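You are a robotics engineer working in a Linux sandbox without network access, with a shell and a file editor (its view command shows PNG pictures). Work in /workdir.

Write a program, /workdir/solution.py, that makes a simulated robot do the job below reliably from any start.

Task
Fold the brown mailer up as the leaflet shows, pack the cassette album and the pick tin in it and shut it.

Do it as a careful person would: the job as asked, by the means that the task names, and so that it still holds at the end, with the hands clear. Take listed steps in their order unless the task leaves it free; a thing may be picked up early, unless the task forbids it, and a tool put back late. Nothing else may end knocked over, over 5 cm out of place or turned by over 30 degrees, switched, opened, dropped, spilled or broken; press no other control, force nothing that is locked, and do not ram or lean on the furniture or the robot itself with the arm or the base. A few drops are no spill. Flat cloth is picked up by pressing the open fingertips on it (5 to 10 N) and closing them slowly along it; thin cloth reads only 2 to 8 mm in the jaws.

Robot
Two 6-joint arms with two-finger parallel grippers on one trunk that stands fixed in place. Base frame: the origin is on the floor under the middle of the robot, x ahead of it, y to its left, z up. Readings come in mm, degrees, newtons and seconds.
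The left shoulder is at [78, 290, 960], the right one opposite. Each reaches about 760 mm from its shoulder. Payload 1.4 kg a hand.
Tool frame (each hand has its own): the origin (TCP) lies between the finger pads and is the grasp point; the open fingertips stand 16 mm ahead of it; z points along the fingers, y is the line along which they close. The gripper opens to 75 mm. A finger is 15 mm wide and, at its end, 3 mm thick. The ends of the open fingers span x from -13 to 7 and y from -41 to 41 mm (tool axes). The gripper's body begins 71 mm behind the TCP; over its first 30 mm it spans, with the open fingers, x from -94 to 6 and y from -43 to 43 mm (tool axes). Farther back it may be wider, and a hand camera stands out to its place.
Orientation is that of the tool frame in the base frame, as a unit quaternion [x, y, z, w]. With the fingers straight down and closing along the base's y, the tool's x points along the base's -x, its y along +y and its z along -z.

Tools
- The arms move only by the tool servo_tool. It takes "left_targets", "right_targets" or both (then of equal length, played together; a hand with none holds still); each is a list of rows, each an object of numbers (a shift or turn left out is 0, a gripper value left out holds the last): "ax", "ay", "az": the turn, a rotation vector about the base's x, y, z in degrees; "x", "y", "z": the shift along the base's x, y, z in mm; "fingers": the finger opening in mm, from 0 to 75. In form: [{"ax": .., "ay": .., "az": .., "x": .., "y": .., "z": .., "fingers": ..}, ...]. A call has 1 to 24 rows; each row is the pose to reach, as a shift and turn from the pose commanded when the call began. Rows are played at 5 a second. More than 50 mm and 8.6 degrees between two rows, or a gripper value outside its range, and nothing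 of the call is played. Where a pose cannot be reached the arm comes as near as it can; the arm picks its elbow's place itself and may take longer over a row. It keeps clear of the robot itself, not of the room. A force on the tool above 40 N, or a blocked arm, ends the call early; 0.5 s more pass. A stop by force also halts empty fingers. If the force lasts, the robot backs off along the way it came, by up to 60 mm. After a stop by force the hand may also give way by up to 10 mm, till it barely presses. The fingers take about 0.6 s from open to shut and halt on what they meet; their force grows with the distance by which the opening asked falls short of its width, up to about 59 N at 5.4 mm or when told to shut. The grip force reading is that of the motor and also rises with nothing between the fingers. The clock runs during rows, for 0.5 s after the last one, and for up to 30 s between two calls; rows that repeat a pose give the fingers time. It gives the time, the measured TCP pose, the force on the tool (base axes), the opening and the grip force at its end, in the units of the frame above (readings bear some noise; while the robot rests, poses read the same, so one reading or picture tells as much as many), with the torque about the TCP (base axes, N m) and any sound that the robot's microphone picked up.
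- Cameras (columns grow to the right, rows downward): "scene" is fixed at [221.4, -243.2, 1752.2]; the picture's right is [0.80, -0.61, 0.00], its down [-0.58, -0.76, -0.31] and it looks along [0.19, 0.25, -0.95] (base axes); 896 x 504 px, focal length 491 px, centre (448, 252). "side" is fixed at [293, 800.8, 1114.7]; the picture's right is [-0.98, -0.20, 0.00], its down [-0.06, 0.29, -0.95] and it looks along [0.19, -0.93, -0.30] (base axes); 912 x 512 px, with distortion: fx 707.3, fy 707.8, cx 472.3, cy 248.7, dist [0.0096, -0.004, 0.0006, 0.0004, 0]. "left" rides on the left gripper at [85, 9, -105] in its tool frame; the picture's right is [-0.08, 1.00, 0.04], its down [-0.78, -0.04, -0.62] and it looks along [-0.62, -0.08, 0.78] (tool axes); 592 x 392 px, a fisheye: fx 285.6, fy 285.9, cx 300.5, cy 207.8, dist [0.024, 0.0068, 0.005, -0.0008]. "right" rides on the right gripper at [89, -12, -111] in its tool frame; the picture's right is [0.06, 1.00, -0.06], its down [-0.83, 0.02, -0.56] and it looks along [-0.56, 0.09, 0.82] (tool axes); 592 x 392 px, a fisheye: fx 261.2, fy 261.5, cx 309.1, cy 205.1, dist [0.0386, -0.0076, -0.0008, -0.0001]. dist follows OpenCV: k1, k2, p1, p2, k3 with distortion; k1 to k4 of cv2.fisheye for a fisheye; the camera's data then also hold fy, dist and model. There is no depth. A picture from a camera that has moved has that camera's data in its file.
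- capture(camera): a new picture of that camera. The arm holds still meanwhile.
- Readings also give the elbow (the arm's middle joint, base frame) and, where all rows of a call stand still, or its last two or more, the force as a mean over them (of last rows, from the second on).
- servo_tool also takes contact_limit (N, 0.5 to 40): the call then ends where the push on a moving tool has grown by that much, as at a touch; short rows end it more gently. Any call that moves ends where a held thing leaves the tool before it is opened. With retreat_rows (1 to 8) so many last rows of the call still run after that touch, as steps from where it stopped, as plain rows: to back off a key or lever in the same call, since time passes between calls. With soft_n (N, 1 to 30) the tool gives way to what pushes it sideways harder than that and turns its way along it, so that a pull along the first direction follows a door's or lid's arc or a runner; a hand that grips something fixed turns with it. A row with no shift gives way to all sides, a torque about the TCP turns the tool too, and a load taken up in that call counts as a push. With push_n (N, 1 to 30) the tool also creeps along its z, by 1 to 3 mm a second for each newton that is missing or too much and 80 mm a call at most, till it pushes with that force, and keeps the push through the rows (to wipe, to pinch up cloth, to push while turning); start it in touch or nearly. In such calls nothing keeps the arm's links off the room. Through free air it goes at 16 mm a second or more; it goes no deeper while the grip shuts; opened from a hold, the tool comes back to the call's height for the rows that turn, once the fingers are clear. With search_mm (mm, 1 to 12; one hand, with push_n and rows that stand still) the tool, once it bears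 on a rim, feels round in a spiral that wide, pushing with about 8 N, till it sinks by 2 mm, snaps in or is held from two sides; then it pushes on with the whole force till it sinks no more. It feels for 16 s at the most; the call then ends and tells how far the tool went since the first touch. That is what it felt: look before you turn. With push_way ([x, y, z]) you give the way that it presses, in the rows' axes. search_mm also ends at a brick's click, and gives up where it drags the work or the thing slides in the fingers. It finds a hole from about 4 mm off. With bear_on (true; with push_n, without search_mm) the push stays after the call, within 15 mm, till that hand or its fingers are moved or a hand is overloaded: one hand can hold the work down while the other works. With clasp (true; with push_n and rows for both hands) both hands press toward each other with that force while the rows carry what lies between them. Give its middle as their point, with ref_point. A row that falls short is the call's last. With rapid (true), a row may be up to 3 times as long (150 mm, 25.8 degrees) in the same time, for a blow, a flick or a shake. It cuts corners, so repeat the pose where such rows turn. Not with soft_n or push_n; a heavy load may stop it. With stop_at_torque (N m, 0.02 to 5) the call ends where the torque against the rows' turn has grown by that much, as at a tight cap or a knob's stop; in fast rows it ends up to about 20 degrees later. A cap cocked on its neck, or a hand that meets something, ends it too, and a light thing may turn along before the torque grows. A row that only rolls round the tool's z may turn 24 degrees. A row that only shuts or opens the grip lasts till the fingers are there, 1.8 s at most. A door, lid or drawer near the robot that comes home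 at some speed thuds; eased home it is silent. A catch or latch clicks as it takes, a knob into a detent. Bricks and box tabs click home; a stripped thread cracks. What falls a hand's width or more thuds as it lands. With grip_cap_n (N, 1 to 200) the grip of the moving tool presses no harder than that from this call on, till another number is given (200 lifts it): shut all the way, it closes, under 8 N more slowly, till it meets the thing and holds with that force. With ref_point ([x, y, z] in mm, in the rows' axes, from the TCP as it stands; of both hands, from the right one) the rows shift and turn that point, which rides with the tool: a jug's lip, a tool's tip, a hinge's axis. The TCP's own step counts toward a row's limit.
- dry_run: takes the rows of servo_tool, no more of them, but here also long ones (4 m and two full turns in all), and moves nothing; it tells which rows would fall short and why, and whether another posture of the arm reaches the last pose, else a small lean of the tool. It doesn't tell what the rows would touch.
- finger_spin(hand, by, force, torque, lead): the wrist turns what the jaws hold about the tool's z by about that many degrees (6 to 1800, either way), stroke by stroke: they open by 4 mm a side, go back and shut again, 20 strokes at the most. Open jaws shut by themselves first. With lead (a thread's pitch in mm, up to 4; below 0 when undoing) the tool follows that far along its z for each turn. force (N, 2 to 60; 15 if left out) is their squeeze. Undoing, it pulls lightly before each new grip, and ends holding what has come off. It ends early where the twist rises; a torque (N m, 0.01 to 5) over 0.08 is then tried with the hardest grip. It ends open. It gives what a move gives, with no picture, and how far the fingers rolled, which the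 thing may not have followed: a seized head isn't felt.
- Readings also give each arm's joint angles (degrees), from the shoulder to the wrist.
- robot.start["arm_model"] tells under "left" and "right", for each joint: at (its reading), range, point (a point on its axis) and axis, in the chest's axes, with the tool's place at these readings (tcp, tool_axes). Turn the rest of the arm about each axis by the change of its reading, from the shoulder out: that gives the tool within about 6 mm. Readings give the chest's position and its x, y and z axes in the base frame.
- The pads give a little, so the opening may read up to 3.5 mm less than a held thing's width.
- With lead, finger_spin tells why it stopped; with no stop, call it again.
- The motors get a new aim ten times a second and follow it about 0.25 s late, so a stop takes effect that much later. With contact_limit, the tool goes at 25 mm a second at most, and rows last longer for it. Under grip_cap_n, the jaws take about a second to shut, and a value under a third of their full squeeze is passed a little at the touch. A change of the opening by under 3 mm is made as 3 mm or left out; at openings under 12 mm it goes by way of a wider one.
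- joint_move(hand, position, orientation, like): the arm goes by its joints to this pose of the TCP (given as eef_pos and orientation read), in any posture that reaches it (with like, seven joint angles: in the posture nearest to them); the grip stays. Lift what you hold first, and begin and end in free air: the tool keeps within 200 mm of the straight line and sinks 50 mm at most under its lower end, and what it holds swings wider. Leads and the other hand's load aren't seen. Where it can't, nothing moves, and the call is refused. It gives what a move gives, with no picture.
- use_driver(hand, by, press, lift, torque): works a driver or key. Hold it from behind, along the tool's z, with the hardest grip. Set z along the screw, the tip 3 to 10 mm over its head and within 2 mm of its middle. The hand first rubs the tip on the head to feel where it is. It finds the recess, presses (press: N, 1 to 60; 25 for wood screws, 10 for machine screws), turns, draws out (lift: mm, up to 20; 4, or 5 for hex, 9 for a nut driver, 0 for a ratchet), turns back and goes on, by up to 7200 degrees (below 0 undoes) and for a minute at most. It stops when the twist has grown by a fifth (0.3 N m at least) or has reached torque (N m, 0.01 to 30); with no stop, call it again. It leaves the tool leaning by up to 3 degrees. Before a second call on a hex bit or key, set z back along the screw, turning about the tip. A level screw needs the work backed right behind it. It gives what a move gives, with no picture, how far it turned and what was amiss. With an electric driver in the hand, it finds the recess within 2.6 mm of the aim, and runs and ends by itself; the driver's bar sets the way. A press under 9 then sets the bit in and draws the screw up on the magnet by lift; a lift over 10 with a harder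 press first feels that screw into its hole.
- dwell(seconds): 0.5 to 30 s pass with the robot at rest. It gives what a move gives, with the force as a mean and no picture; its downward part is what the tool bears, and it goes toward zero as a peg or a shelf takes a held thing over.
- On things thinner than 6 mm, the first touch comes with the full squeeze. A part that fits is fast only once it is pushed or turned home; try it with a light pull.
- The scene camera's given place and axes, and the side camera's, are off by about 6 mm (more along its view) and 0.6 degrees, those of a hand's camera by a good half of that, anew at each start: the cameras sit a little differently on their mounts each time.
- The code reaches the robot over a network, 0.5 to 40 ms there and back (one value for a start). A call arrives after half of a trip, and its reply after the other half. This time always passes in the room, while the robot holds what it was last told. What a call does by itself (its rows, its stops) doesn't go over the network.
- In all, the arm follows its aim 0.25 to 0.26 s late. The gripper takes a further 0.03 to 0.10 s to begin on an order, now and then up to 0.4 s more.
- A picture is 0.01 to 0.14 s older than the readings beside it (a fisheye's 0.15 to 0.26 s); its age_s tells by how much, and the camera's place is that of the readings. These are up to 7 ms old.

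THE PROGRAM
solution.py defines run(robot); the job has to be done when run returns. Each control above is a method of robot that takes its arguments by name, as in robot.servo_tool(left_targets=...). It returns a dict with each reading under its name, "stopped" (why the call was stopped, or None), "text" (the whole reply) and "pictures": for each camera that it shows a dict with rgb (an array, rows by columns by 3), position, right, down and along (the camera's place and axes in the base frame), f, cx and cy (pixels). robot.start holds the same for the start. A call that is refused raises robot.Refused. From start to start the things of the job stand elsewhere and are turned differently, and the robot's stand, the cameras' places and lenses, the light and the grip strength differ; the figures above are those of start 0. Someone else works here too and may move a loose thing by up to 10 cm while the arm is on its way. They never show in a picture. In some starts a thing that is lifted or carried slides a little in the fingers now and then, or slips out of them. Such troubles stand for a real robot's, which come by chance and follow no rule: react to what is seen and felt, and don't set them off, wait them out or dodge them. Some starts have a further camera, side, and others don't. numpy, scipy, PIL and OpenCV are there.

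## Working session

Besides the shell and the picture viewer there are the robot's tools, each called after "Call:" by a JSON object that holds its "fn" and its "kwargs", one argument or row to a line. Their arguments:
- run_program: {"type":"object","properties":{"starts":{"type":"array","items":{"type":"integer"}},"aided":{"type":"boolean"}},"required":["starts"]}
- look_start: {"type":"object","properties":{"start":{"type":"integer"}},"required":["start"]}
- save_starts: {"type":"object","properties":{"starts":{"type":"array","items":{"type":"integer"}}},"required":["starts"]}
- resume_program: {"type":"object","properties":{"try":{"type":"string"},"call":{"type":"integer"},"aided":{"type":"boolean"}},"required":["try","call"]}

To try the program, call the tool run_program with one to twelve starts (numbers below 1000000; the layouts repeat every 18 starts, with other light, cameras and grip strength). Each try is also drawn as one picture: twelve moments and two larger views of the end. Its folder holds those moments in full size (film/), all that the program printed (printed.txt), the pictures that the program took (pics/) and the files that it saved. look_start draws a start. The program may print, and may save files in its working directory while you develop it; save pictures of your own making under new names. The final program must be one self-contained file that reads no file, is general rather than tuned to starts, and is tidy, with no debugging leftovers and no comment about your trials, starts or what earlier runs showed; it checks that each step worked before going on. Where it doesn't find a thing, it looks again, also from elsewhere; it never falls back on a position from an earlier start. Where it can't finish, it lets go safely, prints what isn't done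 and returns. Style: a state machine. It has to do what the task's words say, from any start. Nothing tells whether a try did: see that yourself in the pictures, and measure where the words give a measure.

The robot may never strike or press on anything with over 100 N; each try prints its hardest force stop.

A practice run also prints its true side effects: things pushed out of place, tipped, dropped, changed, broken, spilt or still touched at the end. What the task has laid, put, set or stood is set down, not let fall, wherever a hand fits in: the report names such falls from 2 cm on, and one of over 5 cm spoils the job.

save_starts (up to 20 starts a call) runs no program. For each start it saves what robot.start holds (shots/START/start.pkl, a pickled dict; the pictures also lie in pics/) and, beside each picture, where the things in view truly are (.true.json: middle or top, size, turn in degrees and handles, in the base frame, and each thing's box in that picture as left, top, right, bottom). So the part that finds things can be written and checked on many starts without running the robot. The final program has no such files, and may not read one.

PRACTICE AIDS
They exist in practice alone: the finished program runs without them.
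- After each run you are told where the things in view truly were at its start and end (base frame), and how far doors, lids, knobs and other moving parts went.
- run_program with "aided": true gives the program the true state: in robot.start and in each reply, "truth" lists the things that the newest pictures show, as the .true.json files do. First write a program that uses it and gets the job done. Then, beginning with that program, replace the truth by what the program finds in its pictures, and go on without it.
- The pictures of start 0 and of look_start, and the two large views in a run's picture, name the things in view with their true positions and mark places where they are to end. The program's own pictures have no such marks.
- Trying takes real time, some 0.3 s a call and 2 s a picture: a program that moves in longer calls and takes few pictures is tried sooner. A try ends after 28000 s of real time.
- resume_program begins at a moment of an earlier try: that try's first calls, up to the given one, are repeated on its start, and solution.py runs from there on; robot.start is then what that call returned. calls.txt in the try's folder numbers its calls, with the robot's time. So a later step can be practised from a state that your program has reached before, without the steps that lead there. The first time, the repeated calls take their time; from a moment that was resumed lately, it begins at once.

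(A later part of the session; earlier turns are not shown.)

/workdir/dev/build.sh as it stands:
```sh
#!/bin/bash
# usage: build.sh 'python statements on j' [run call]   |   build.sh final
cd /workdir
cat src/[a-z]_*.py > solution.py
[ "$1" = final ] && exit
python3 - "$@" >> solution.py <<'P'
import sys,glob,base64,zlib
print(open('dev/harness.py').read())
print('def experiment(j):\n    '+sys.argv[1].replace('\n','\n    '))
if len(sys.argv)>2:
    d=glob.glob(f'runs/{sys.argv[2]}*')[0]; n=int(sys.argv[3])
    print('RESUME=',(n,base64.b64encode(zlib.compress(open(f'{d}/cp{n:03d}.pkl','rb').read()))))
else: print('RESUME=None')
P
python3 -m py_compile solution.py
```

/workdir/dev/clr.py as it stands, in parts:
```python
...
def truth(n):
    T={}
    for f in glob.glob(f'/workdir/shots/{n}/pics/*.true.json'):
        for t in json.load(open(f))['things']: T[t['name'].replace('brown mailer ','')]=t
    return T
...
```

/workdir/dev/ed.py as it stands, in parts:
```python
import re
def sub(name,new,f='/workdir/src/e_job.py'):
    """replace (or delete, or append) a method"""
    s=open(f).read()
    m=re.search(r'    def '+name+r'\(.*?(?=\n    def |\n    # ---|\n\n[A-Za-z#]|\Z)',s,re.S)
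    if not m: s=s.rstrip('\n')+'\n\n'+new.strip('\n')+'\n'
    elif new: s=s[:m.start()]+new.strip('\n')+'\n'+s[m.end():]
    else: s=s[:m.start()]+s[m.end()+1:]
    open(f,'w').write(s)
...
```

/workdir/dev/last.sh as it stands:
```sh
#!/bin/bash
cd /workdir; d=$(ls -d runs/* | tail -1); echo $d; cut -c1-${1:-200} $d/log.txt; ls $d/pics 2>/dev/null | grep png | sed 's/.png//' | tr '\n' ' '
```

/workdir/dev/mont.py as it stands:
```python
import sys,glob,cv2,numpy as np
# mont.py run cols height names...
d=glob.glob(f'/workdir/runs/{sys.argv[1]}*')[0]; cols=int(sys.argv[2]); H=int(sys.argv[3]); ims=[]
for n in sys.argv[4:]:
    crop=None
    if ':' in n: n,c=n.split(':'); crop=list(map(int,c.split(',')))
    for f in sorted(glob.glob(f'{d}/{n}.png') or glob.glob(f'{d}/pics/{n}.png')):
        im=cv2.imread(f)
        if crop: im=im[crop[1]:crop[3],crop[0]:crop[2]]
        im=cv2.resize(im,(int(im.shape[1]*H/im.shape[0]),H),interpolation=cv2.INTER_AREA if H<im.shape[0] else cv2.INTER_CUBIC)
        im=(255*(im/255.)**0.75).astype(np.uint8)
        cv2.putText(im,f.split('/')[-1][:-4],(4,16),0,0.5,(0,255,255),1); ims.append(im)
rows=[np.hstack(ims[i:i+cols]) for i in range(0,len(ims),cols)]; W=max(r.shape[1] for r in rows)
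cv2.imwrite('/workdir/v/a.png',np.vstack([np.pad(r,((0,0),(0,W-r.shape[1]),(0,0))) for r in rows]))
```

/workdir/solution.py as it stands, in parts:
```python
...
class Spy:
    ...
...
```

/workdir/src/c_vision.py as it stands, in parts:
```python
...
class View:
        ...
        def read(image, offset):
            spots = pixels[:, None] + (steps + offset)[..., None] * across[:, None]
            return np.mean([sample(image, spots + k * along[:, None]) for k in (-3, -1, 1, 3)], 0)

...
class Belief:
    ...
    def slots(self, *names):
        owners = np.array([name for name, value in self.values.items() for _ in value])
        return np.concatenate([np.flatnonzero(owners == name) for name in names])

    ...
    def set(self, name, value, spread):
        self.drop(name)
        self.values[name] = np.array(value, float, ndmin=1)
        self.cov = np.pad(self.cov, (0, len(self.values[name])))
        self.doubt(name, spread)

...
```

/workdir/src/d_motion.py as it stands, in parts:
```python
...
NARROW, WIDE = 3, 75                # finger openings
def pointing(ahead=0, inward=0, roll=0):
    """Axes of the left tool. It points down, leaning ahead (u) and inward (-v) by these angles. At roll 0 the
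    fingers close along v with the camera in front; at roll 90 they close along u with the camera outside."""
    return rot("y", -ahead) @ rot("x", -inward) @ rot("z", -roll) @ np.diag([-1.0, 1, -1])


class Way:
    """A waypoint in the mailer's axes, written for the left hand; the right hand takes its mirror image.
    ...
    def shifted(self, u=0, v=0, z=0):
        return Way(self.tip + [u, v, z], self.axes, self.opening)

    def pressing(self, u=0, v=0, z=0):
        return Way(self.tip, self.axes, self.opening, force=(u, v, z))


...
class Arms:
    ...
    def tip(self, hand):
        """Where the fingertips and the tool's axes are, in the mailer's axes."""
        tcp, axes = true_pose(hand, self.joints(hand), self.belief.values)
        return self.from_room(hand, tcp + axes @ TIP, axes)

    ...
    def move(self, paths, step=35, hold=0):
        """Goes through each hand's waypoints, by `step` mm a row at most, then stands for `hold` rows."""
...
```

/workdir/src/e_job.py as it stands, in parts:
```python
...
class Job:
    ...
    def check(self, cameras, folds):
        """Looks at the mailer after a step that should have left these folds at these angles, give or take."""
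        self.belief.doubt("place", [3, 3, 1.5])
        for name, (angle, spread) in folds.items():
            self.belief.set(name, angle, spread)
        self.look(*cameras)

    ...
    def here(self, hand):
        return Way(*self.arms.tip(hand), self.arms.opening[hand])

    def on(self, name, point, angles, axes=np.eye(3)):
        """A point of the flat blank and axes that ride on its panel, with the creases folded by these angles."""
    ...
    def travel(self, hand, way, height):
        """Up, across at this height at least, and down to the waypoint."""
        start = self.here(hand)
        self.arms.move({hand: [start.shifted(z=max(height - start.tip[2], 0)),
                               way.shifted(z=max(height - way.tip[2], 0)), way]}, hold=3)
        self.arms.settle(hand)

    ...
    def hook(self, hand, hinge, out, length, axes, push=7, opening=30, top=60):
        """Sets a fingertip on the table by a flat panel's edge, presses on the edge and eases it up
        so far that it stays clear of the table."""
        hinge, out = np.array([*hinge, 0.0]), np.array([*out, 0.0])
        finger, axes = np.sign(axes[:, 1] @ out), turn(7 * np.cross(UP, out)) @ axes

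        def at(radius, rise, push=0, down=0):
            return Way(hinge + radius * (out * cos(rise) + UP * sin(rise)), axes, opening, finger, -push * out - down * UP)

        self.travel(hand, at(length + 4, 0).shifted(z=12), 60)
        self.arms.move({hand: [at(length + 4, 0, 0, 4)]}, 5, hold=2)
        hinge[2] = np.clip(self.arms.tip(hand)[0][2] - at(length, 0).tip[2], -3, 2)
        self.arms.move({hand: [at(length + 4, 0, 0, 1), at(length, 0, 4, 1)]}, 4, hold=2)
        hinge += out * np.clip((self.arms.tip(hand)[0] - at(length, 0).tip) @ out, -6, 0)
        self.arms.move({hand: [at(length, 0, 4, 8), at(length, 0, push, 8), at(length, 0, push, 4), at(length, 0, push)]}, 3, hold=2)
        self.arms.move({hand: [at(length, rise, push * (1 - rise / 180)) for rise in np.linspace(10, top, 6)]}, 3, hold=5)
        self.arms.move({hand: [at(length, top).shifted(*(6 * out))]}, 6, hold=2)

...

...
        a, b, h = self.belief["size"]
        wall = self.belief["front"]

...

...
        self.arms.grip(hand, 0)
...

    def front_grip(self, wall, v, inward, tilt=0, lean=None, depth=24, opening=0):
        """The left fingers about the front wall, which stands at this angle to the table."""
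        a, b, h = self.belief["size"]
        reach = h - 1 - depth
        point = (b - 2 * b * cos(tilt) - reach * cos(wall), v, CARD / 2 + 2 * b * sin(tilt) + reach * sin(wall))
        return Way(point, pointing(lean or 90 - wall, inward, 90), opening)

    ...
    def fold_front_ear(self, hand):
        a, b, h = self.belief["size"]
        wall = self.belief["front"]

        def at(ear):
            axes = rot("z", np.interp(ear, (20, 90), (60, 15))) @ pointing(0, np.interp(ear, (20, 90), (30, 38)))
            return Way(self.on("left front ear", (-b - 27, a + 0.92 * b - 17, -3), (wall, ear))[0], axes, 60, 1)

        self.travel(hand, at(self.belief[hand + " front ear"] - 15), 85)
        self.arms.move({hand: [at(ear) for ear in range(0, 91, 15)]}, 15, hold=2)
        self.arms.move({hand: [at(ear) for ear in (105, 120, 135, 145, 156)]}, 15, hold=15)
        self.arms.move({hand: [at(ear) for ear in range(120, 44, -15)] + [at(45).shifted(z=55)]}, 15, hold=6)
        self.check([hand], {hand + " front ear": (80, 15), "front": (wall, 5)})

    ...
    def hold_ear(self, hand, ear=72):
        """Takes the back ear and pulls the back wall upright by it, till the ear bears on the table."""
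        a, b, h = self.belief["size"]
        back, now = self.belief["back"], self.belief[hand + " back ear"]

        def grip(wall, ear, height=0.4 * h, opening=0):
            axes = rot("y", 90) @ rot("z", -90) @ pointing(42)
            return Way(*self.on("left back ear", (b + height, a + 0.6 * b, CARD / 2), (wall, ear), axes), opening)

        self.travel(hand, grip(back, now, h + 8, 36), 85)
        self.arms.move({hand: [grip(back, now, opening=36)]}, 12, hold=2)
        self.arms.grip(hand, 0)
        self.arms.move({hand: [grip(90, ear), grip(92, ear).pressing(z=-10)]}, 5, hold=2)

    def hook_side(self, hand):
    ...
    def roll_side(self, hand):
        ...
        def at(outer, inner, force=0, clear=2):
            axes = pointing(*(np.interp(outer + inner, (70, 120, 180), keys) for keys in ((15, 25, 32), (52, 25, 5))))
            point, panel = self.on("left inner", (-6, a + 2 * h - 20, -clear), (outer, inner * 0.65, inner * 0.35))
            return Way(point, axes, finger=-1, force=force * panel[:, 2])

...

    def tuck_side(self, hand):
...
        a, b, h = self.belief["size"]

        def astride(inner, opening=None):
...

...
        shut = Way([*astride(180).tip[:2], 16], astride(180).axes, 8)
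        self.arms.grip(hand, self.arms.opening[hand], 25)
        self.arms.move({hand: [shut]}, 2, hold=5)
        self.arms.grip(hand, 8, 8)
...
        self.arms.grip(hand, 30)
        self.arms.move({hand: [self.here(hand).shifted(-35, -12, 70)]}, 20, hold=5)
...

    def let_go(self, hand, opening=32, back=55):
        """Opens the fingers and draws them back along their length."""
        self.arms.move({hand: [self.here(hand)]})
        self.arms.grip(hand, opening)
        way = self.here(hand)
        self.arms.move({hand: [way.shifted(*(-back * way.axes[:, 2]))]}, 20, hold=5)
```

```bash
cd /workdir
python3 - <<'P'
from dev.ed import *
sub('stand_front','')
sub('hold_base','''
    def hold_front(self, hand):
        """Takes the front wall, stands it upright and presses it onto the table."""
        a, b, h = self.belief["size"]
        wall = self.belief["front"]

        def grip(wall, depth=28, opening=0):
            return self.front_grip(wall, a - 52, 38, 0, None, depth, opening)

        self.travel(hand, grip(wall, -12, 36), 85)
        self.arms.move({hand: [grip(wall, opening=36)]}, 12, hold=2)
        self.arms.grip(hand, 0)
        self.arms.move({hand: [grip(90), grip(90).pressing(z=-12)]}, 5, hold=2)
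        self.belief.set("front", 90, 2)
''')
sub('tuck_side','''
    def tuck_side(self, hand):
        """With a finger to either side of the wall, folds the inner wall down and draws its tabs into their slots."""
        a, b, h = self.belief["size"]

        def astride(inner, opening=None):
            depth, lean, room = (np.interp(inner, (95, 110, 130, 155), keys)
                                 for keys in ((24, 24, 22, 3), (-3, 4, 0, -10), (18, 14, 4, 3)))
            point = self.on("left inner", (-6, a + 2 * h + 2.5 - depth, -2), (89, inner / 2, inner / 2))[0]
            axes = pointing(32, lean)
            return Way(point, axes, opening or ([point[0], a + room, h] - point) @ axes[:, 1], -1)

        self.arms.move({hand: [astride(95, NARROW), astride(95), astride(110)]}, 10, hold=2)
        self.arms.move({hand: [astride(inner) for inner in (120, 130)]}, 6, hold=2)
        self.arms.move({hand: [astride(inner) for inner in (142, 155)]}, 6, hold=2)
        shut = Way([*astride(180).tip[:2], 16], astride(180).axes, 8)
        self.arms.grip(hand, self.arms.opening[hand], 25)
        self.arms.move({hand: [shut]}, 2, hold=5)
        self.arms.grip(hand, 8, 8)
        self.arms.move({hand: [shut.shifted(z=-8)]}, 1.5, hold=2)
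        self.arms.grip(hand, 30)
        self.arms.move({hand: [self.here(hand).shifted(-35, -12, 70)]}, 20, hold=5)
        self.check([hand], {hand + " outer": (88, 4), hand + " rim": (82, 6), hand + " inner": (96, 6)})
''')
rep('(-6, a + 2 * h - 15, -clear), (outer, inner * 0.65','(-6, a + 2 * h - 20, -clear), (outer, inner * 0.65')
s=open('src/e_job.py').read().replace('for ear in (105, 120, 135, 145)','for ear in (105, 120, 135, 145, 156)'); open('src/e_job.py','w').write(s)
P
dev/build.sh 'j.check([]); QUIET.append(1)
def aside(h): j.travel(h,Way((0,200,100),pointing(10,30,30)),90)
aside("left"); j.hold_front("right"); j.check([]); j.fold_back_ear("left"); j.fold_front_ear("left"); j.let_go("right"); aside("right"); j.check(["right"])
j.hold_front("left"); j.check([]); j.fold_back_ear("right"); j.fold_front_ear("right"); j.hook_side("right"); j.raise_side("right"); j.roll_side("right"); j.let_go("left"); j.check(["left"]); need("row",70); j.hold_ear("left"); j.check([]); QUIET.pop(); j.tuck_side("right"); need("riw",80); QUIET.append(1)
j.let_go("left",32,70); aside("left"); j.check(["left"]); j.hold_front("right"); j.check([]); j.hook_side("left"); j.raise_side("left"); QUIET.pop(); j.roll_side("left"); need("low",70); need("lwt",35); j.tuck_side("left"); j.let_go("right"); j.check(["right","scene"])' 054 74
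```

```text
(no output)
```

Call:
{"fn": "resume_program", "kwargs": {
  "try": "054_start0",
  "call": 74,
  "aided": true
}}

```text
start 0: the program ran to its end; ended at 304 s after 59 calls; force stops 0; side effects: none; picture: runs/066_start0/film.png
truly, at the start (base frame, mm): brown mailer middle [386.0, 23.0, 739.0], turned -93.0 degrees; cassette album middle [509.0, 304.0, 771.0], turned -88.0 degrees; brown mailer inside top [390.0, 23.0, 740.0], turned -93.0 degrees; pick tin middle [470.0, -324.0, 746.0], turned 140.0 degrees; brown mailer left front ear middle [308.0, 147.0, 739.0], turned to -0.0 degrees (shut 90.0, open 0.0); brown mailer left outer wall middle [393.0, 151.0, 739.0], turned to -0.0 degrees (shut 90.0, open 0.0); brown mailer left wall top middle [394.0, 183.0, 739.0], turned to 0.0 degrees (shut 90.0, open 0.0); brown mailer front wall middle [301.0, 27.0, 739.0], turned to 0.0 degrees (shut 90.0, open 0.0); brown mailer left inner wall middle [396.0, 215.0, 739.0], turned to 0.0 degrees (shut 90.0, open 0.0); brown mailer left back ear middle [477.0, 139.0, 739.0], turned to 0.0 degrees (shut 90.0, open 0.0); brown mailer back wall middle [472.0, 19.0, 739.0], turned to -0.0 degrees (shut 90.0, open 0.0); brown mailer right front ear middle [296.0, -93.0, 739.0], turned to -0.0 degrees (shut 90.0, open 0.0); brown mailer right outer wall middle [380.0, -104.0, 739.0], turned to -0.0 degrees (shut 90.0, open 0.0); brown mailer left lid wing middle [562.0, 123.0, 739.0], turned to 0.0 degrees (shut 90.0, open 0.0); brown mailer lid middle [556.0, 15.0, 739.0], turned to -0.0 degrees (shut 90.0, open 0.0); brown mailer right wall top middle [378.0, -137.0, 739.0], turned to 0.0 degrees (shut 90.0, open 0.0)
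truly, at the end (base frame, mm): brown mailer middle [404.0, -35.0, 739.0], turned -86.0 degrees; cassette album middle [509.0, 304.0, 771.0], turned -88.0 degrees; brown mailer inside top [407.0, -35.0, 740.0], turned -86.0 degrees; pick tin middle [470.0, -324.0, 746.0], turned 140.0 degrees; brown mailer right front ear middle [378.0, -133.0, 769.0], turned to 86.9 degrees (shut 90.0, open 0.0); brown mailer left front ear middle [363.0, 58.0, 769.0], turned to 87.7 degrees (shut 90.0, open 0.0); brown mailer right back ear middle [456.0, -129.0, 775.0], turned to 85.0 degrees (shut 90.0, open 0.0); brown mailer front wall middle [345.0, -39.0, 768.0], turned to 86.1 degrees (shut 90.0, open 0.0); brown mailer right outer wall middle [413.0, -162.0, 739.0], turned to 0.1 degrees (shut 90.0, open 0.0); brown mailer left outer wall middle [394.0, 92.0, 739.0], turned to 0.5 degrees (shut 90.0, open 0.0); brown mailer left back ear middle [441.0, 64.0, 775.0], turned to 86.6 degrees (shut 90.0, open 0.0); brown mailer back wall middle [472.0, -30.0, 766.0], turned to 66.3 degrees (shut 90.0, open 0.0); brown mailer right wall top middle [416.0, -195.0, 740.0], turned to 12.8 degrees (shut 90.0, open 0.0); brown mailer right lid wing middle [504.0, -133.0, 848.0], turned to 32.2 degrees (shut 90.0, open 0.0); brown mailer left wall top middle [392.0, 125.0, 740.0], turned to 0.1 degrees (shut 90.0, open 0.0); brown mailer lid middle [506.0, -27.0, 843.0], turned to -0.5 degrees (shut 90.0, open 0.0)
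truly, parts that move: brown mailer left front ear turns from 90 (shut) to 0 (open) degrees: -0 at the start, -39.4 to 155.7 on the way, 87.7 at the end; brown mailer left outer wall turns from 90 (shut) to 0 (open) degrees: -0 at the start, -0 to 1 on the way, 0.5 at the end; brown mailer left wall top turns from 90 (shut) to 0 (open) degrees: 0 at the start, 0 to 0.1 on the way, 0.1 at the end; brown mailer front wall turns from 90 (shut) to 0 (open) degrees: 0 at the start, 0 to 149.7 on the way, 86.1 at the end; brown mailer left inner wall turns from 90 (shut) to 0 (open) degrees: 0 at the start, 0 to 0 on the way, 0 at the end; brown mailer left back ear turns from 90 (shut) to 0 (open) degrees: 0 at the start, -4.6 to 153.9 on the way, 86.6 at the end; brown mailer back wall turns from 90 (shut) to 0 (open) degrees: -0 at the start, -0 to 142.5 on the way, 66.3 at the end; brown mailer right front ear turns from 90 (shut) to 0 (open) degrees: -0 at the start, -39.4 to 154.3 on the way, 86.9 at the end
```

```bash
cd /workdir && dev/last.sh
```

```text
runs/066_start0
74 AID (-0.0 -0.1 0.1) 0 bm=[396,-38,739]-87/0 ca=[509,304,771]-88/0 pt=[470,-324,746]140/0 lfe=-18 F=86 lbe=-5 B=68 rfe=-18 rbe=-5 rlw=32
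79 AID (0.0 0.0 0.0) 0 bm=[401,-37,739]-88/0 F=88
85 AID (0.5 0.3 0.2) [180] bm=[397,-37,739]-87/0 F=89 lbe=87 B=62 L=-1
90 AID (-0.5 0.3 0.3) [136] bm=[398,-37,739]-87/0 lfe=88 L=0
95 AID (-0.9 0.7 0.3) [143] bm=[399,-37,739]-87/0 F=86
100 AID (0.0 0.0 0.0) 0 bm=[405,-36,739]-86/0 F=88 B=63
106 AID (0.3 -0.3 0.2) [203] bm=[402,-35,739]-86/0 low=1 F=89 B=66 row=1 rbe=85
111 AID (0.2 -0.2 0.2) [149] rfe=87
119 AID (-0.1 -1.2 0.3) [149] bm=[402,-34,739]-86/0 row=8 rwt=33 riw=7
125 AID (-0.0 -1.6 0.2) [193] row=0 rwt=19 riw=0
132 AID (0.3 0.3 0.2) [133] bm=[404,-35,739]-86/0 low=0 F=86 rwt=13 riw=-4
File "solution.py", line 1137, in experiment | File "solution.py", line 1122, in need | <run_path>.Failed: row=0.1 | 
133 snap ('scene',) 
END bm=[404,-35,739]-86/0 ca=[509,304,771]-88/0 pt=[470,-324,746]140/0 lfe=88 F=86 lbe=87 B=66 rfe=87 rwt=13 riw=-4 rbe=85 rlw=32
098_left 112_left 119_left 124_right 137_right 143_right 152_right 159_right 167_left 168_scene 
```

```bash
cd /workdir && python3 - <<'P'
from dev.ed import *
rep('''[at(length, top).shifted(*(6 * out))]}, 6, hold=2)''','''[at(length, top).shifted(*(40 * out))]}, 8, hold=5)''')
P
dev/build.sh 'j.check([]); QUIET.append(1)
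def aside(h): j.travel(h,Way((0,200,100),pointing(10,30,30)),90)
j.hook_side("right"); j.raise_side("right"); j.roll_side("right"); j.let_go("left"); j.check(["left"]); need("row",70); j.hold_ear("left"); j.check([]); QUIET.pop(); j.tuck_side("right"); need("riw",80); QUIET.append(1)
j.let_go("left",32,70); aside("left"); j.check(["left"]); j.hold_front("right"); j.check([]); j.hook_side("left"); j.raise_side("left"); QUIET.pop(); j.roll_side("left"); need("low",70); need("lwt",35); j.tuck_side("left"); j.let_go("right"); j.check(["right","scene"])' 066 111
```

```text
(no output)
```

Call:
{"fn": "resume_program", "kwargs": {
  "try": "066_start0",
  "call": 111,
  "aided": true
}}

```text
start 0: the program ran to its end; ended at 333 s after 35 calls; force stops 0; side effects: order left back ear is still touched; picture: runs/067_start0/film.png
truly, at the start (base frame, mm): brown mailer middle [386.0, 23.0, 739.0], turned -93.0 degrees; cassette album middle [509.0, 304.0, 771.0], turned -88.0 degrees; brown mailer inside top [390.0, 23.0, 740.0], turned -93.0 degrees; pick tin middle [470.0, -324.0, 746.0], turned 140.0 degrees; brown mailer left front ear middle [308.0, 147.0, 739.0], turned to -0.0 degrees (shut 90.0, open 0.0); brown mailer left outer wall middle [393.0, 151.0, 739.0], turned to -0.0 degrees (shut 90.0, open 0.0); brown mailer left wall top middle [394.0, 183.0, 739.0], turned to 0.0 degrees (shut 90.0, open 0.0); brown mailer front wall middle [301.0, 27.0, 739.0], turned to 0.0 degrees (shut 90.0, open 0.0); brown mailer left inner wall middle [396.0, 215.0, 739.0], turned to 0.0 degrees (shut 90.0, open 0.0); brown mailer left back ear middle [477.0, 139.0, 739.0], turned to 0.0 degrees (shut 90.0, open 0.0); brown mailer back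 wall middle [472.0, 19.0, 739.0], turned to -0.0 degrees (shut 90.0, open 0.0); brown mailer right front ear middle [296.0, -93.0, 739.0], turned to -0.0 degrees (shut 90.0, open 0.0); brown mailer right outer wall middle [380.0, -104.0, 739.0], turned to -0.0 degrees (shut 90.0, open 0.0); brown mailer left lid wing middle [562.0, 123.0, 739.0], turned to 0.0 degrees (shut 90.0, open 0.0); brown mailer lid middle [556.0, 15.0, 739.0], turned to -0.0 degrees (shut 90.0, open 0.0); brown mailer right wall top middle [378.0, -137.0, 739.0], turned to 0.0 degrees (shut 90.0, open 0.0)
truly, at the end (base frame, mm): brown mailer middle [407.0, -34.0, 739.0], turned -85.0 degrees; cassette album middle [509.0, 304.0, 771.0], turned -88.0 degrees; brown mailer inside top [411.0, -33.0, 740.0], turned -85.0 degrees; pick tin middle [470.0, -324.0, 746.0], turned 140.0 degrees; brown mailer left back ear middle [430.0, 72.0, 766.0], turned to 71.4 degrees (shut 90.0, open 0.0); brown mailer left outer wall middle [396.0, 94.0, 739.0], turned to 0.3 degrees (shut 90.0, open 0.0); brown mailer left front ear middle [366.0, 59.0, 769.0], turned to 87.6 degrees (shut 90.0, open 0.0); brown mailer left wall top middle [394.0, 126.0, 739.0], turned to 0.1 degrees (shut 90.0, open 0.0); brown mailer right wall top middle [415.0, -128.0, 799.0], turned to 64.9 degrees (shut 90.0, open 0.0); brown mailer right front ear middle [382.0, -131.0, 769.0], turned to 89.6 degrees (shut 90.0, open 0.0); brown mailer right inner wall middle [413.0, -108.0, 778.0], turned to 76.5 degrees (shut 90.0, open 0.0); brown mailer right outer wall middle [415.0, -132.0, 768.0], turned to 90.0 degrees (shut 90.0, open 0.0); brown mailer left inner wall middle [391.0, 158.0, 740.0], turned to 0.0 degrees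 (shut 90.0, open 0.0); brown mailer left lid wing middle [453.0, 79.0, 853.0], turned to 0.1 degrees (shut 90.0, open 0.0); brown mailer right lid wing middle [467.0, -137.0, 853.0], turned to 10.6 degrees (shut 90.0, open 0.0); brown mailer right back ear middle [446.0, -126.0, 766.0], turned to 89.6 degrees (shut 90.0, open 0.0)
truly, parts that move: brown mailer left front ear turns from 90 (shut) to 0 (open) degrees: -0 at the start, -18 to 155.7 on the way, 87.6 at the end; brown mailer left outer wall turns from 90 (shut) to 0 (open) degrees: -0 at the start, -0 to 0.8 on the way, 0.3 at the end; brown mailer left wall top turns from 90 (shut) to 0 (open) degrees: 0 at the start, 0 to 0.1 on the way, 0.1 at the end; brown mailer front wall turns from 90 (shut) to 0 (open) degrees: 0 at the start, 0 to 89.3 on the way, 86.2 at the end; brown mailer left inner wall turns from 90 (shut) to 0 (open) degrees: 0 at the start, 0 to 0 on the way, 0 at the end; brown mailer left back ear turns from 90 (shut) to 0 (open) degrees: 0 at the start, -4.6 to 153.9 on the way, 71.4 at the end; brown mailer back wall turns from 90 (shut) to 0 (open) degrees: -0 at the start, -0 to 76.8 on the way, 66.3 at the end; brown mailer right front ear turns from 90 (shut) to 0 (open) degrees: -0 at the start, -18 to 154.3 on the way, 89.6 at the end
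```

```bash
cd /workdir && dev/last.sh
```

```text
runs/067_start0
111 AID (0.2 -0.2 0.2) 0 bm=[402,-35,739]-86/0 ca=[509,304,771]-88/0 pt=[470,-324,746]140/0 lfe=88 low=1 F=89 lbe=87 B=66 rfe=87 row=1 rbe=85 rlw=32
119 AID (-0.1 -0.5 -0.3) [166] bm=[402,-34,739]-85/0 row=0 rwt=19 riw=2
125 AID (-0.2 -0.2 0.0) [127] bm=[402,-36,739]-86/0 lbe=86 row=46 riw=3
131 AID (0.1 0.4 0.2) [104] bm=[407,-34,739]-86/0 low=0 F=88 rfe=90 row=90 rwt=49 riw=38 rbe=98
135 AID (0.1 0.4 -0.8) 0 bm=[407,-34,739]-85/0 F=86 lbe=71 rwt=50 riw=37 rbe=90
136 tuck_side r(-2 85 59) g48 e(3 -3 3) F(0 -1 3)  rfe=89 row=88 rwt=59 riw=42 rbe=89 rlw=-2
137 tuck_side r(-2 83 49) g37 e(4 -1 4) F(-2 2 5)  rwt=64 riw=58 rlw=9
138 tuck_side r(-2 85 25) g40 e(6 -1 5) F(0 2 4)  rfe=90 row=89 rwt=65 riw=86 rbe=90
140 tuck_side r(-3 98 21) g15 e(4 0 5) F(-3 3 9)  row=90 rwt=66 riw=114 rlw=11
142 tuck_side r(-2 99 15) g16 e(5 1 7) F(-4 2 18)  
144 tuck_side r(-35 85 89) g30 e(1 -1 2) F(0 0 -1)  rwt=65 riw=77
145 AID (0.5 0.9 -0.7) [62] 
File "solution.py", line 1136, in experiment | File "solution.py", line 1122, in need | <run_path>.Failed: riw=77.0 | 
146 snap ('scene',) riw=76
END bm=[407,-34,739]-85/0 ca=[509,304,771]-88/0 pt=[470,-324,746]140/0 lfe=88 F=86 lbe=71 B=66 rfe=90 row=90 rwt=65 riw=76 rbe=90 rlw=11
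145_right 154_right 161_right 168_left 184_right 185_scene 
```

```bash
cd /workdir
python3 - <<'P'
from dev.ed import *
rep('''        self.arms.move({hand: [grip(90, ear), grip(92, ear).pressing(z=-10)]}, 5, hold=2)
''','''        self.arms.move({hand: [grip(90, ear), grip(92, ear).pressing(z=-6)]}, 5, hold=2)
        eased = grip(87, ear).shifted(*(self.here(hand).tip - grip(92, ear).tip))
        self.arms.move({hand: [eased]}, 3, hold=2)
''')
rep('[grip(90), grip(90).pressing(z=-12)]','[grip(89), grip(89).pressing(z=-12)]')
rep('self.belief.set("front", 90, 2)','self.belief.set("front", 88, 2)')
P
dev/build.sh 'j.check([]); 
def aside(h): j.travel(h,Way((0,200,100),pointing(10,30,30)),90)
j.hold_ear("left"); j.check(["right","side"]); j.tuck_side("right"); need("riw",80); QUIET.append(1)
j.let_go("left",32,70); aside("left"); j.check(["left"]); j.hold_front("right"); j.check([]); j.hook_side("left"); j.raise_side("left"); QUIET.pop(); j.roll_side("left"); need("low",70); need("lwt",35); j.tuck_side("left"); j.let_go("right"); j.check(["right","scene"])' 067 131
```

```text
(no output)
```

Call:
{"fn": "resume_program", "kwargs": {
  "try": "067_start0",
  "call": 131,
  "aided": true
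}}

```text
start 0: the program ran to its end; ended at 321 s after 11 calls; force stops 1, the hardest at 48 N; side effects: order left back ear is still touched; order right side is still touched; order right roll is still touched; order right inner is still touched; picture: runs/068_start0/film.png
truly, at the start (base frame, mm): brown mailer middle [386.0, 23.0, 739.0], turned -93.0 degrees; cassette album middle [509.0, 304.0, 771.0], turned -88.0 degrees; brown mailer inside top [390.0, 23.0, 740.0], turned -93.0 degrees; pick tin middle [470.0, -324.0, 746.0], turned 140.0 degrees; brown mailer left front ear middle [308.0, 147.0, 739.0], turned to -0.0 degrees (shut 90.0, open 0.0); brown mailer left outer wall middle [393.0, 151.0, 739.0], turned to -0.0 degrees (shut 90.0, open 0.0); brown mailer left wall top middle [394.0, 183.0, 739.0], turned to 0.0 degrees (shut 90.0, open 0.0); brown mailer front wall middle [301.0, 27.0, 739.0], turned to 0.0 degrees (shut 90.0, open 0.0); brown mailer left inner wall middle [396.0, 215.0, 739.0], turned to 0.0 degrees (shut 90.0, open 0.0); brown mailer left back ear middle [477.0, 139.0, 739.0], turned to 0.0 degrees (shut 90.0, open 0.0); brown mailer back wall middle [472.0, 19.0, 739.0], turned to -0.0 degrees (shut 90.0, open 0.0); brown mailer right front ear middle [296.0, -93.0, 739.0], turned to -0.0 degrees (shut 90.0, open 0.0); brown mailer right outer wall middle [380.0, -104.0, 739.0], turned to -0.0 degrees (shut 90.0, open 0.0); brown mailer left lid wing middle [562.0, 123.0, 739.0], turned to 0.0 degrees (shut 90.0, open 0.0); brown mailer lid middle [556.0, 15.0, 739.0], turned to -0.0 degrees (shut 90.0, open 0.0); brown mailer right wall top middle [378.0, -137.0, 739.0], turned to 0.0 degrees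 (shut 90.0, open 0.0)
truly, at the end (base frame, mm): brown mailer middle [414.0, -33.0, 739.0], turned -82.0 degrees; cassette album middle [509.0, 304.0, 771.0], turned -88.0 degrees; brown mailer inside top [418.0, -32.0, 741.0], turned -82.0 degrees; pick tin middle [470.0, -324.0, 746.0], turned 140.0 degrees; brown mailer left back ear middle [434.0, 75.0, 768.0], turned to 69.0 degrees (shut 90.0, open 0.0); brown mailer right inner wall middle [425.0, -110.0, 790.0], turned to 70.7 degrees (shut 90.0, open 0.0); brown mailer right wall top middle [429.0, -139.0, 799.0], turned to 52.7 degrees (shut 90.0, open 0.0); brown mailer left outer wall middle [396.0, 94.0, 740.0], turned to 0.3 degrees (shut 90.0, open 0.0); brown mailer right front ear middle [395.0, -132.0, 769.0], turned to 88.0 degrees (shut 90.0, open 0.0); brown mailer right outer wall middle [429.0, -136.0, 768.0], turned to 79.1 degrees (shut 90.0, open 0.0); brown mailer left front ear middle [368.0, 58.0, 769.0], turned to 87.6 degrees (shut 90.0, open 0.0); brown mailer left wall top middle [392.0, 126.0, 740.0], turned to 0.1 degrees (shut 90.0, open 0.0); brown mailer right back ear middle [460.0, -123.0, 768.0], turned to 88.3 degrees (shut 90.0, open 0.0); brown mailer left inner wall middle [387.0, 158.0, 740.0], turned to 0.0 degrees (shut 90.0, open 0.0); brown mailer right lid wing middle [488.0, -132.0, 853.0], turned to 10.0 degrees (shut 90.0, open 0.0); brown mailer left lid wing middle [461.0, 83.0, 854.0], turned to 0.1 degrees (shut 90.0, open 0.0)
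truly, parts that move: brown mailer left front ear turns from 90 (shut) to 0 (open) degrees: -0 at the start, -0 to 87.7 on the way, 87.6 at the end; brown mailer left outer wall turns from 90 (shut) to 0 (open) degrees: -0 at the start, -0 to 0.8 on the way, 0.3 at the end; brown mailer left wall top turns from 90 (shut) to 0 (open) degrees: 0 at the start, 0 to 0.1 on the way, 0.1 at the end; brown mailer front wall turns from 90 (shut) to 0 (open) degrees: 0 at the start, 0 to 89.3 on the way, 86.3 at the end; brown mailer left inner wall turns from 90 (shut) to 0 (open) degrees: 0 at the start, 0 to 0 on the way, 0 at the end; brown mailer left back ear turns from 90 (shut) to 0 (open) degrees: 0 at the start, 0 to 86.7 on the way, 69 at the end; brown mailer back wall turns from 90 (shut) to 0 (open) degrees: -0 at the start, -0 to 66.3 on the way, 66.3 at the end; brown mailer right front ear turns from 90 (shut) to 0 (open) degrees: -0 at the start, -0 to 90.1 on the way, 88 at the end
```

```bash
cd /workdir && dev/last.sh
```

```text
runs/068_start0
131 AID (0.1 0.4 0.2) 0 bm=[407,-34,739]-86/0 ca=[509,304,771]-88/0 pt=[470,-324,746]140/0 lfe=88 F=88 lbe=86 B=66 rfe=90 row=90 rwt=49 riw=38 rbe=98 rlw=32
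132 travel l(52 98 79) g35 e(3 1 1) F(-1 1 1)  F=87
133 hold_ear l(30 96 38) g35 e(-2 -1 0) F(0 0 1)  
135 hold_ear l(17 108 22) g2 e(-4 2 -2) F(0 0 8)  bm=[407,-34,739]-85/0 F=86 lbe=71 rwt=50 riw=37 rbe=90
136 hold_ear l(21 108 27) g2 e(2 0 2) F(1 0 0)  bm=[407,-35,739]-85/0 riw=36
138 AID (0.7 1.7 -0.6) [64, 18] 
139 tuck_side r(-4 94 58) g48 e(1 6 2) F(-2 1 9)  bm=[410,-35,739]-83/0 lbe=70 rfe=87 row=72 rwt=73 riw=40 rbe=87 rlw=10
140 tuck_side r(0 92 56) g37 e(6 9 10) F(-10 4 25)  bm=[412,-33,739]-83/0 lbe=69 rfe=89 row=77 rwt=68 riw=50 rbe=88
   !! 141 {'stopped': 'stopped in row 5 (right hand): the force on the tool passed its limit at 48 N (the readings are from after the stop); the commanded pose is now the measured one', 'stopped in ro
141 tuck_side r(6 92 55) g41 e(13 5 35) F(-5 -2 14)  bm=[414,-33,739]-82/0 rfe=88 row=79 rwt=53 riw=71
File "solution.py", line 652, in move | File "solution.py", line 687, in play | <run_path>.Failed: a move was stopped: stopped in row 5 (right hand): the force on the tool passed its limit at 48 N (th
142 snap ('scene',) 
END bm=[414,-33,739]-82/0 ca=[509,304,771]-88/0 pt=[470,-324,746]140/0 lfe=88 F=86 lbe=69 B=66 rfe=88 row=79 rwt=53 riw=71 rbe=88 rlw=10
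170_left 176_right 177_side 182_scene 
```

```bash
cd /workdir && python3 - <<'P'
from dev.ed import *
rep('''            depth, lean, room = (np.interp(inner, (95, 110, 130, 155), keys)
                                 for keys in ((24, 24, 22, 3), (-3, 4, 0, -10), (18, 14, 4, 3)))''','''            depth, lean, room, push = (np.interp(inner, (95, 115, 132, 155), keys) for keys in
                                       ((24, 24, 22, 3), (-3, 0, 0, -10), (32, 28, 4, 3), (0.8, 0.5, 0, 0)))''')
rep('''@ axes[:, 1], -1)

        self.arms.move({hand: [astride(95, NARROW), astride(95), astride(110)]}, 10, hold=2)
        self.arms.move({hand: [astride(inner) for inner in (120, 130)]}, 6, hold=2)''','''@ axes[:, 1], -1, (0, -push, 0))

        self.arms.move({hand: [astride(95, NARROW), astride(95), astride(115)]}, 4, hold=2)
        self.arms.move({hand: [astride(inner) for inner in (124, 132)]}, 4, hold=2)''')
P
dev/build.sh 'j.check([]); 
def aside(h): j.travel(h,Way((0,200,100),pointing(10,30,30)),90)
j.tuck_side("right"); need("riw",80); QUIET.append(1)
j.let_go("left",32,70); aside("left"); j.check(["left"]); j.hold_front("right"); j.check([]); j.hook_side("left"); j.raise_side("left"); QUIET.pop(); j.roll_side("left"); need("low",70); need("lwt",35); j.tuck_side("left"); j.let_go("right"); j.check(["right","scene"])' 068 138
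```

```text
(no output)
```

Call:
{"fn": "resume_program", "kwargs": {
  "try": "068_start0",
  "call": 138,
  "aided": true
}}

```text
start 0: the program ran to its end; ended at 420 s after 49 calls; force stops 0; side effects: none; picture: runs/069_start0/film.png
truly, at the start (base frame, mm): brown mailer middle [386.0, 23.0, 739.0], turned -93.0 degrees; cassette album middle [509.0, 304.0, 771.0], turned -88.0 degrees; brown mailer inside top [390.0, 23.0, 740.0], turned -93.0 degrees; pick tin middle [470.0, -324.0, 746.0], turned 140.0 degrees; brown mailer left front ear middle [308.0, 147.0, 739.0], turned to -0.0 degrees (shut 90.0, open 0.0); brown mailer left outer wall middle [393.0, 151.0, 739.0], turned to -0.0 degrees (shut 90.0, open 0.0); brown mailer left wall top middle [394.0, 183.0, 739.0], turned to 0.0 degrees (shut 90.0, open 0.0); brown mailer front wall middle [301.0, 27.0, 739.0], turned to 0.0 degrees (shut 90.0, open 0.0); brown mailer left inner wall middle [396.0, 215.0, 739.0], turned to 0.0 degrees (shut 90.0, open 0.0); brown mailer left back ear middle [477.0, 139.0, 739.0], turned to 0.0 degrees (shut 90.0, open 0.0); brown mailer back wall middle [472.0, 19.0, 739.0], turned to -0.0 degrees (shut 90.0, open 0.0); brown mailer right front ear middle [296.0, -93.0, 739.0], turned to -0.0 degrees (shut 90.0, open 0.0); brown mailer right outer wall middle [380.0, -104.0, 739.0], turned to -0.0 degrees (shut 90.0, open 0.0); brown mailer left lid wing middle [562.0, 123.0, 739.0], turned to 0.0 degrees (shut 90.0, open 0.0); brown mailer lid middle [556.0, 15.0, 739.0], turned to -0.0 degrees (shut 90.0, open 0.0); brown mailer right wall top middle [378.0, -137.0, 739.0], turned to 0.0 degrees (shut 90.0, open 0.0)
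truly, at the end (base frame, mm): brown mailer middle [411.0, -31.0, 739.0], turned -84.0 degrees; cassette album middle [509.0, 304.0, 771.0], turned -88.0 degrees; brown mailer inside top [415.0, -30.0, 740.0], turned -84.0 degrees; pick tin middle [470.0, -324.0, 746.0], turned 140.0 degrees; brown mailer left wall top middle [401.0, 64.0, 798.0], turned to 80.1 degrees (shut 90.0, open 0.0); brown mailer left front ear middle [369.0, 61.0, 767.0], turned to 89.5 degrees (shut 90.0, open 0.0); brown mailer right wall top middle [421.0, -125.0, 798.0], turned to 80.3 degrees (shut 90.0, open 0.0); brown mailer right front ear middle [390.0, -129.0, 767.0], turned to 89.5 degrees (shut 90.0, open 0.0); brown mailer left inner wall middle [401.0, 60.0, 770.0], turned to 99.1 degrees (shut 90.0, open 0.0); brown mailer left outer wall middle [400.0, 67.0, 768.0], turned to 89.6 degrees (shut 90.0, open 0.0); brown mailer right inner wall middle [421.0, -121.0, 770.0], turned to 98.9 degrees (shut 90.0, open 0.0); brown mailer right outer wall middle [422.0, -129.0, 768.0], turned to 89.6 degrees (shut 90.0, open 0.0); brown mailer left back ear middle [432.0, 67.0, 767.0], turned to 89.5 degrees (shut 90.0, open 0.0); brown mailer front wall middle [354.0, -37.0, 768.0], turned to 89.1 degrees (shut 90.0, open 0.0); brown mailer left lid wing middle [458.0, 84.0, 853.0], turned to 0.1 degrees (shut 90.0, open 0.0); brown mailer right lid wing middle [478.0, -132.0, 853.0], turned to 10.0 degrees (shut 90.0, open 0.0)
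truly, parts that move: brown mailer left front ear turns from 90 (shut) to 0 (open) degrees: -0 at the start, -0 to 90 on the way, 89.5 at the end; brown mailer left outer wall turns from 90 (shut) to 0 (open) degrees: -0 at the start, -0 to 90.4 on the way, 89.6 at the end; brown mailer left wall top turns from 90 (shut) to 0 (open) degrees: 0 at the start, 0 to 99.4 on the way, 80.1 at the end; brown mailer front wall turns from 90 (shut) to 0 (open) degrees: 0 at the start, 0 to 89.1 on the way, 89.1 at the end; brown mailer left inner wall turns from 90 (shut) to 0 (open) degrees: 0 at the start, 0 to 109.9 on the way, 99.1 at the end; brown mailer left back ear turns from 90 (shut) to 0 (open) degrees: 0 at the start, 0 to 90 on the way, 89.5 at the end; brown mailer back wall turns from 90 (shut) to 0 (open) degrees: -0 at the start, -0 to 89.2 on the way, 89.2 at the end; brown mailer right front ear turns from 90 (shut) to 0 (open) degrees: -0 at the start, -0 to 90 on the way, 89.5 at the end
```

```bash
cd /workdir && dev/last.sh
```

```text
runs/069_start0
138 AID (0.0 0.0 0.0) 0 bm=[407,-35,739]-85/0 ca=[509,304,771]-88/0 pt=[470,-324,746]140/0 lfe=88 F=86 lbe=71 B=66 rfe=90 row=90 rwt=50 riw=36 rbe=90 rlw=32
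139 tuck_side r(-3 91 57) g64 e(3 -4 3) F(0 -1 3)  bm=[410,-35,739]-83/0 lbe=70 rfe=88 row=82 rwt=69 riw=39 rbe=89 rlw=10
140 tuck_side r(-3 82 48) g37 e(3 -2 3) F(-1 1 3)  lbe=69 rfe=90 row=90 rwt=81 rbe=90
141 tuck_side r(-2 86 24) g40 e(6 -1 4) F(-1 2 4)  rwt=99 riw=51
143 tuck_side r(-1 96 23) g14 e(6 -2 7) F(-4 2 13)  bm=[411,-32,739]-83/0 lbe=70 rwt=71 riw=109
   !! 145 {'heard': 'click, click'}
145 tuck_side r(0 96 14) g16 e(7 -2 6) F(-4 2 17)  rwt=80 riw=100
147 tuck_side r(-33 82 88) g30 e(1 -1 2) F(0 0 -1)  bm=[411,-32,739]-84/0 F=88 riw=99
148 AID (0.9 0.7 -0.1) [71] 
153 AID (0.8 0.9 0.2) [68] L=-1
157 AID (-1.2 -0.1 0.2) 0 bm=[413,-31,739]-84/0 B=88
165 AID (-0.5 0.5 0.2) [130] bm=[414,-34,739]-85/0 lwt=18 lbe=71
170 AID (-0.9 0.8 0.1) [105] bm=[412,-31,739]-84/0 low=45 lwt=19 F=89 liw=1 lbe=90
171 travel l(-6 176 70) g2 e(-1 0 0) F(0 0 1)  bm=[411,-31,739]-84/0 lbe=87
172 roll_side l(-6 59 69) g2 e(0 -4 1) F(-2 1 2)  lfe=90 low=90 lwt=72 liw=12 lbe=90
173 tuck_side l(-2 92 59) g63 e(4 -3 4) F(-1 1 6)  lfe=89 low=78 lwt=91 liw=16 lbe=88
174 tuck_side l(-2 81 48) g36 e(4 -3 3) F(-1 2 2)  lfe=90 low=90 lwt=94 liw=23 lbe=90
175 tuck_side l(-1 84 25) g40 e(7 -3 5) F(-1 2 3)  lwt=99 liw=48
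177 tuck_side l(0 98 24) g13 e(7 0 8) F(-4 2 12)  bm=[412,-31,739]-84/0 lwt=70 liw=110
   !! 179 {'heard': 'click, click'}
179 tuck_side l(1 99 16) g15 e(8 1 8) F(-2 2 16)  lwt=80 liw=100
181 tuck_side l(-38 86 80) g30 e(1 -2 1) F(0 0 -1)  bm=[411,-32,739]-84/0 liw=99
182 AID (-0.3 -0.2 -0.0) [56] B=89
183 let_go r(-57 42 32) g2 e(0 -3 2) F(0 2 1)  bm=[411,-31,739]-84/0
185 let_go r(-55 74 77) g32 e(1 -1 1) F(0 0 -1)  
187 AID (-0.2 -1.0 0.2) [98, 37] 
END bm=[411,-31,739]-84/0 ca=[509,304,771]-88/0 pt=[470,-324,746]140/0 lfe=90 low=90 lwt=80 F=89 liw=99 lbe=90 B=89 rfe=90 row=90 L=-1 rwt=80 riw=99 rbe=90 rlw=10
179_side 190_right 196_left 209_left 215_left 228_left 232_right 233_scene 
```

```bash
cd /workdir
python3 dev/mont.py 069 2 480 233_scene:330,60,730,440 232_right; python3 - <<'P'
from dev.clr import *
for n in range(18):
    T=truth(n); m=T.get('brown mailer'); c=T.get('cassette album'); t=T.get('pick tin'); i=T.get('inside')
    print(n,m['size'][:2],i and i.get('size'),c and (c['centre'],c['size'],c['yaw'],c['tilt']),t and (t['centre'],t['size'],t['yaw'],t['tilt']))
print(truth(0).keys()); print(truth(0)['inside'],truth(0)['cassette album'])
P
```

```text
0 [196.0, 113.0] [152.0, 86.0] ([509.0, 304.0, 771.0], [118.0, 17.0, 68.0], -88.0, 0) ([470.0, -324.0, 746.0], [62.0, 41.0, 17.0], 140.0, 0)
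1 [182.0, 117.0] [138.0, 90.0] ([571.0, 206.0, 782.0], [111.0, 17.0, 68.0], -89.0, 0) ([613.0, -450.0, 756.0], [58.0, 39.0, 15.0], -142.0, 0)
2 [194.0, 118.0] [150.0, 91.0] ([438.0, 333.0, 764.0], [104.0, 17.0, 67.0], -77.0, 0) ([485.0, -270.0, 738.0], [57.0, 38.0, 16.0], -80.0, 0)
3 [201.0, 111.0] [157.0, 84.0] ([410.0, 318.0, 773.0], [107.0, 18.0, 67.0], -92.0, 0) ([463.0, -319.0, 747.0], [64.0, 43.0, 15.0], 129.0, 0)
4 [204.0, 114.0] [159.0, 88.0] ([485.0, 283.0, 784.0], [102.0, 16.0, 74.0], -102.0, 0) ([513.0, -402.0, 755.0], [63.0, 42.0, 17.0], 149.0, 0)
5 [195.0, 129.0] [151.0, 102.0] ([426.0, 261.0, 780.0], [116.0, 18.0, 69.0], -85.0, 0) ([357.0, -467.0, 754.0], [56.0, 37.0, 17.0], -48.0, 0)
6 [177.0, 126.0] [133.0, 99.0] ([508.0, 390.0, 781.0], [110.0, 18.0, 67.0], -86.0, 0) ([443.0, -272.0, 755.0], [61.0, 41.0, 16.0], -27.0, 0)
7 [201.0, 112.0] [156.0, 85.0] ([421.0, 233.0, 763.0], [113.0, 18.0, 66.0], -89.0, 0) ([465.0, -437.0, 738.0], [56.0, 37.0, 15.0], 109.0, 0)
8 [200.0, 112.0] [155.0, 85.0] ([475.0, 360.0, 784.0], [106.0, 17.0, 67.0], -65.0, 0) ([582.0, -247.0, 758.0], [63.0, 42.0, 16.0], -98.0, 0)
9 [198.0, 114.0] [154.0, 88.0] ([451.0, 272.0, 779.0], [101.0, 17.0, 74.0], -82.0, 0) ([508.0, -384.0, 751.0], [65.0, 43.0, 17.0], -33.0, 0)
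10 [200.0, 107.0] [156.0, 80.0] ([489.0, 434.0, 770.0], [111.0, 17.0, 66.0], -74.0, 0) ([594.0, -239.0, 745.0], [58.0, 39.0, 15.0], -95.0, 0)
11 [187.0, 111.0] [143.0, 84.0] ([381.0, 329.0, 765.0], [115.0, 16.0, 67.0], -91.0, 0) ([459.0, -310.0, 739.0], [58.0, 39.0, 16.0], 56.0, 0)
12 [187.0, 120.0] [143.0, 93.0] ([418.0, 287.0, 783.0], [117.0, 17.0, 75.0], -118.0, 0) ([489.0, -366.0, 753.0], [59.0, 39.0, 16.0], -22.0, 0)
13 [205.0, 111.0] [161.0, 84.0] ([494.0, 377.0, 777.0], [109.0, 17.0, 69.0], -79.0, 0) ([520.0, -260.0, 751.0], [60.0, 40.0, 17.0], 12.0, 0)
14 [206.0, 119.0] [162.0, 92.0] ([384.0, 245.0, 783.0], [106.0, 16.0, 73.0], -103.0, 0) ([343.0, -424.0, 754.0], [65.0, 43.0, 15.0], 67.0, 0)
15 [192.0, 119.0] [148.0, 92.0] ([452.0, 348.0, 763.0], [101.0, 16.0, 65.0], -77.0, 0) ([528.0, -348.0, 738.0], [64.0, 43.0, 16.0], -162.0, 0)
16 [197.0, 123.0] [153.0, 97.0] ([445.0, 255.0, 771.0], [101.0, 18.0, 75.0], -90.0, 0) ([329.0, -445.0, 742.0], [60.0, 40.0, 16.0], 75.0, 0)
17 [188.0, 122.0] [143.0, 95.0] ([436.0, 190.0, 781.0], [106.0, 17.0, 72.0], -86.0, 0) ([390.0, -486.0, 752.0], [60.0, 40.0, 15.0], -106.0, 0)
dict_keys(['brown mailer', 'cassette album', 'inside', 'pick tin', 'left front ear', 'left outer wall', 'left wall top', 'front wall', 'left inner wall', 'left back ear', 'back wall', 'right front ear', 'right outer wall', 'left lid wing', 'lid', 'right wall top'])
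{'name': 'brown mailer inside', 'top': [390.0, 23.0, 740.0], 'size': [152.0, 86.0], 'yaw': -93.0} {'name': 'cassette album', 'centre': [509.0, 304.0, 771.0], 'size': [118.0, 17.0, 68.0], 'yaw': -88.0, 'tilt': 0, 'foot_top_z': [737.0, 805.0], 'box': [386, 187, 471, 235]}
```

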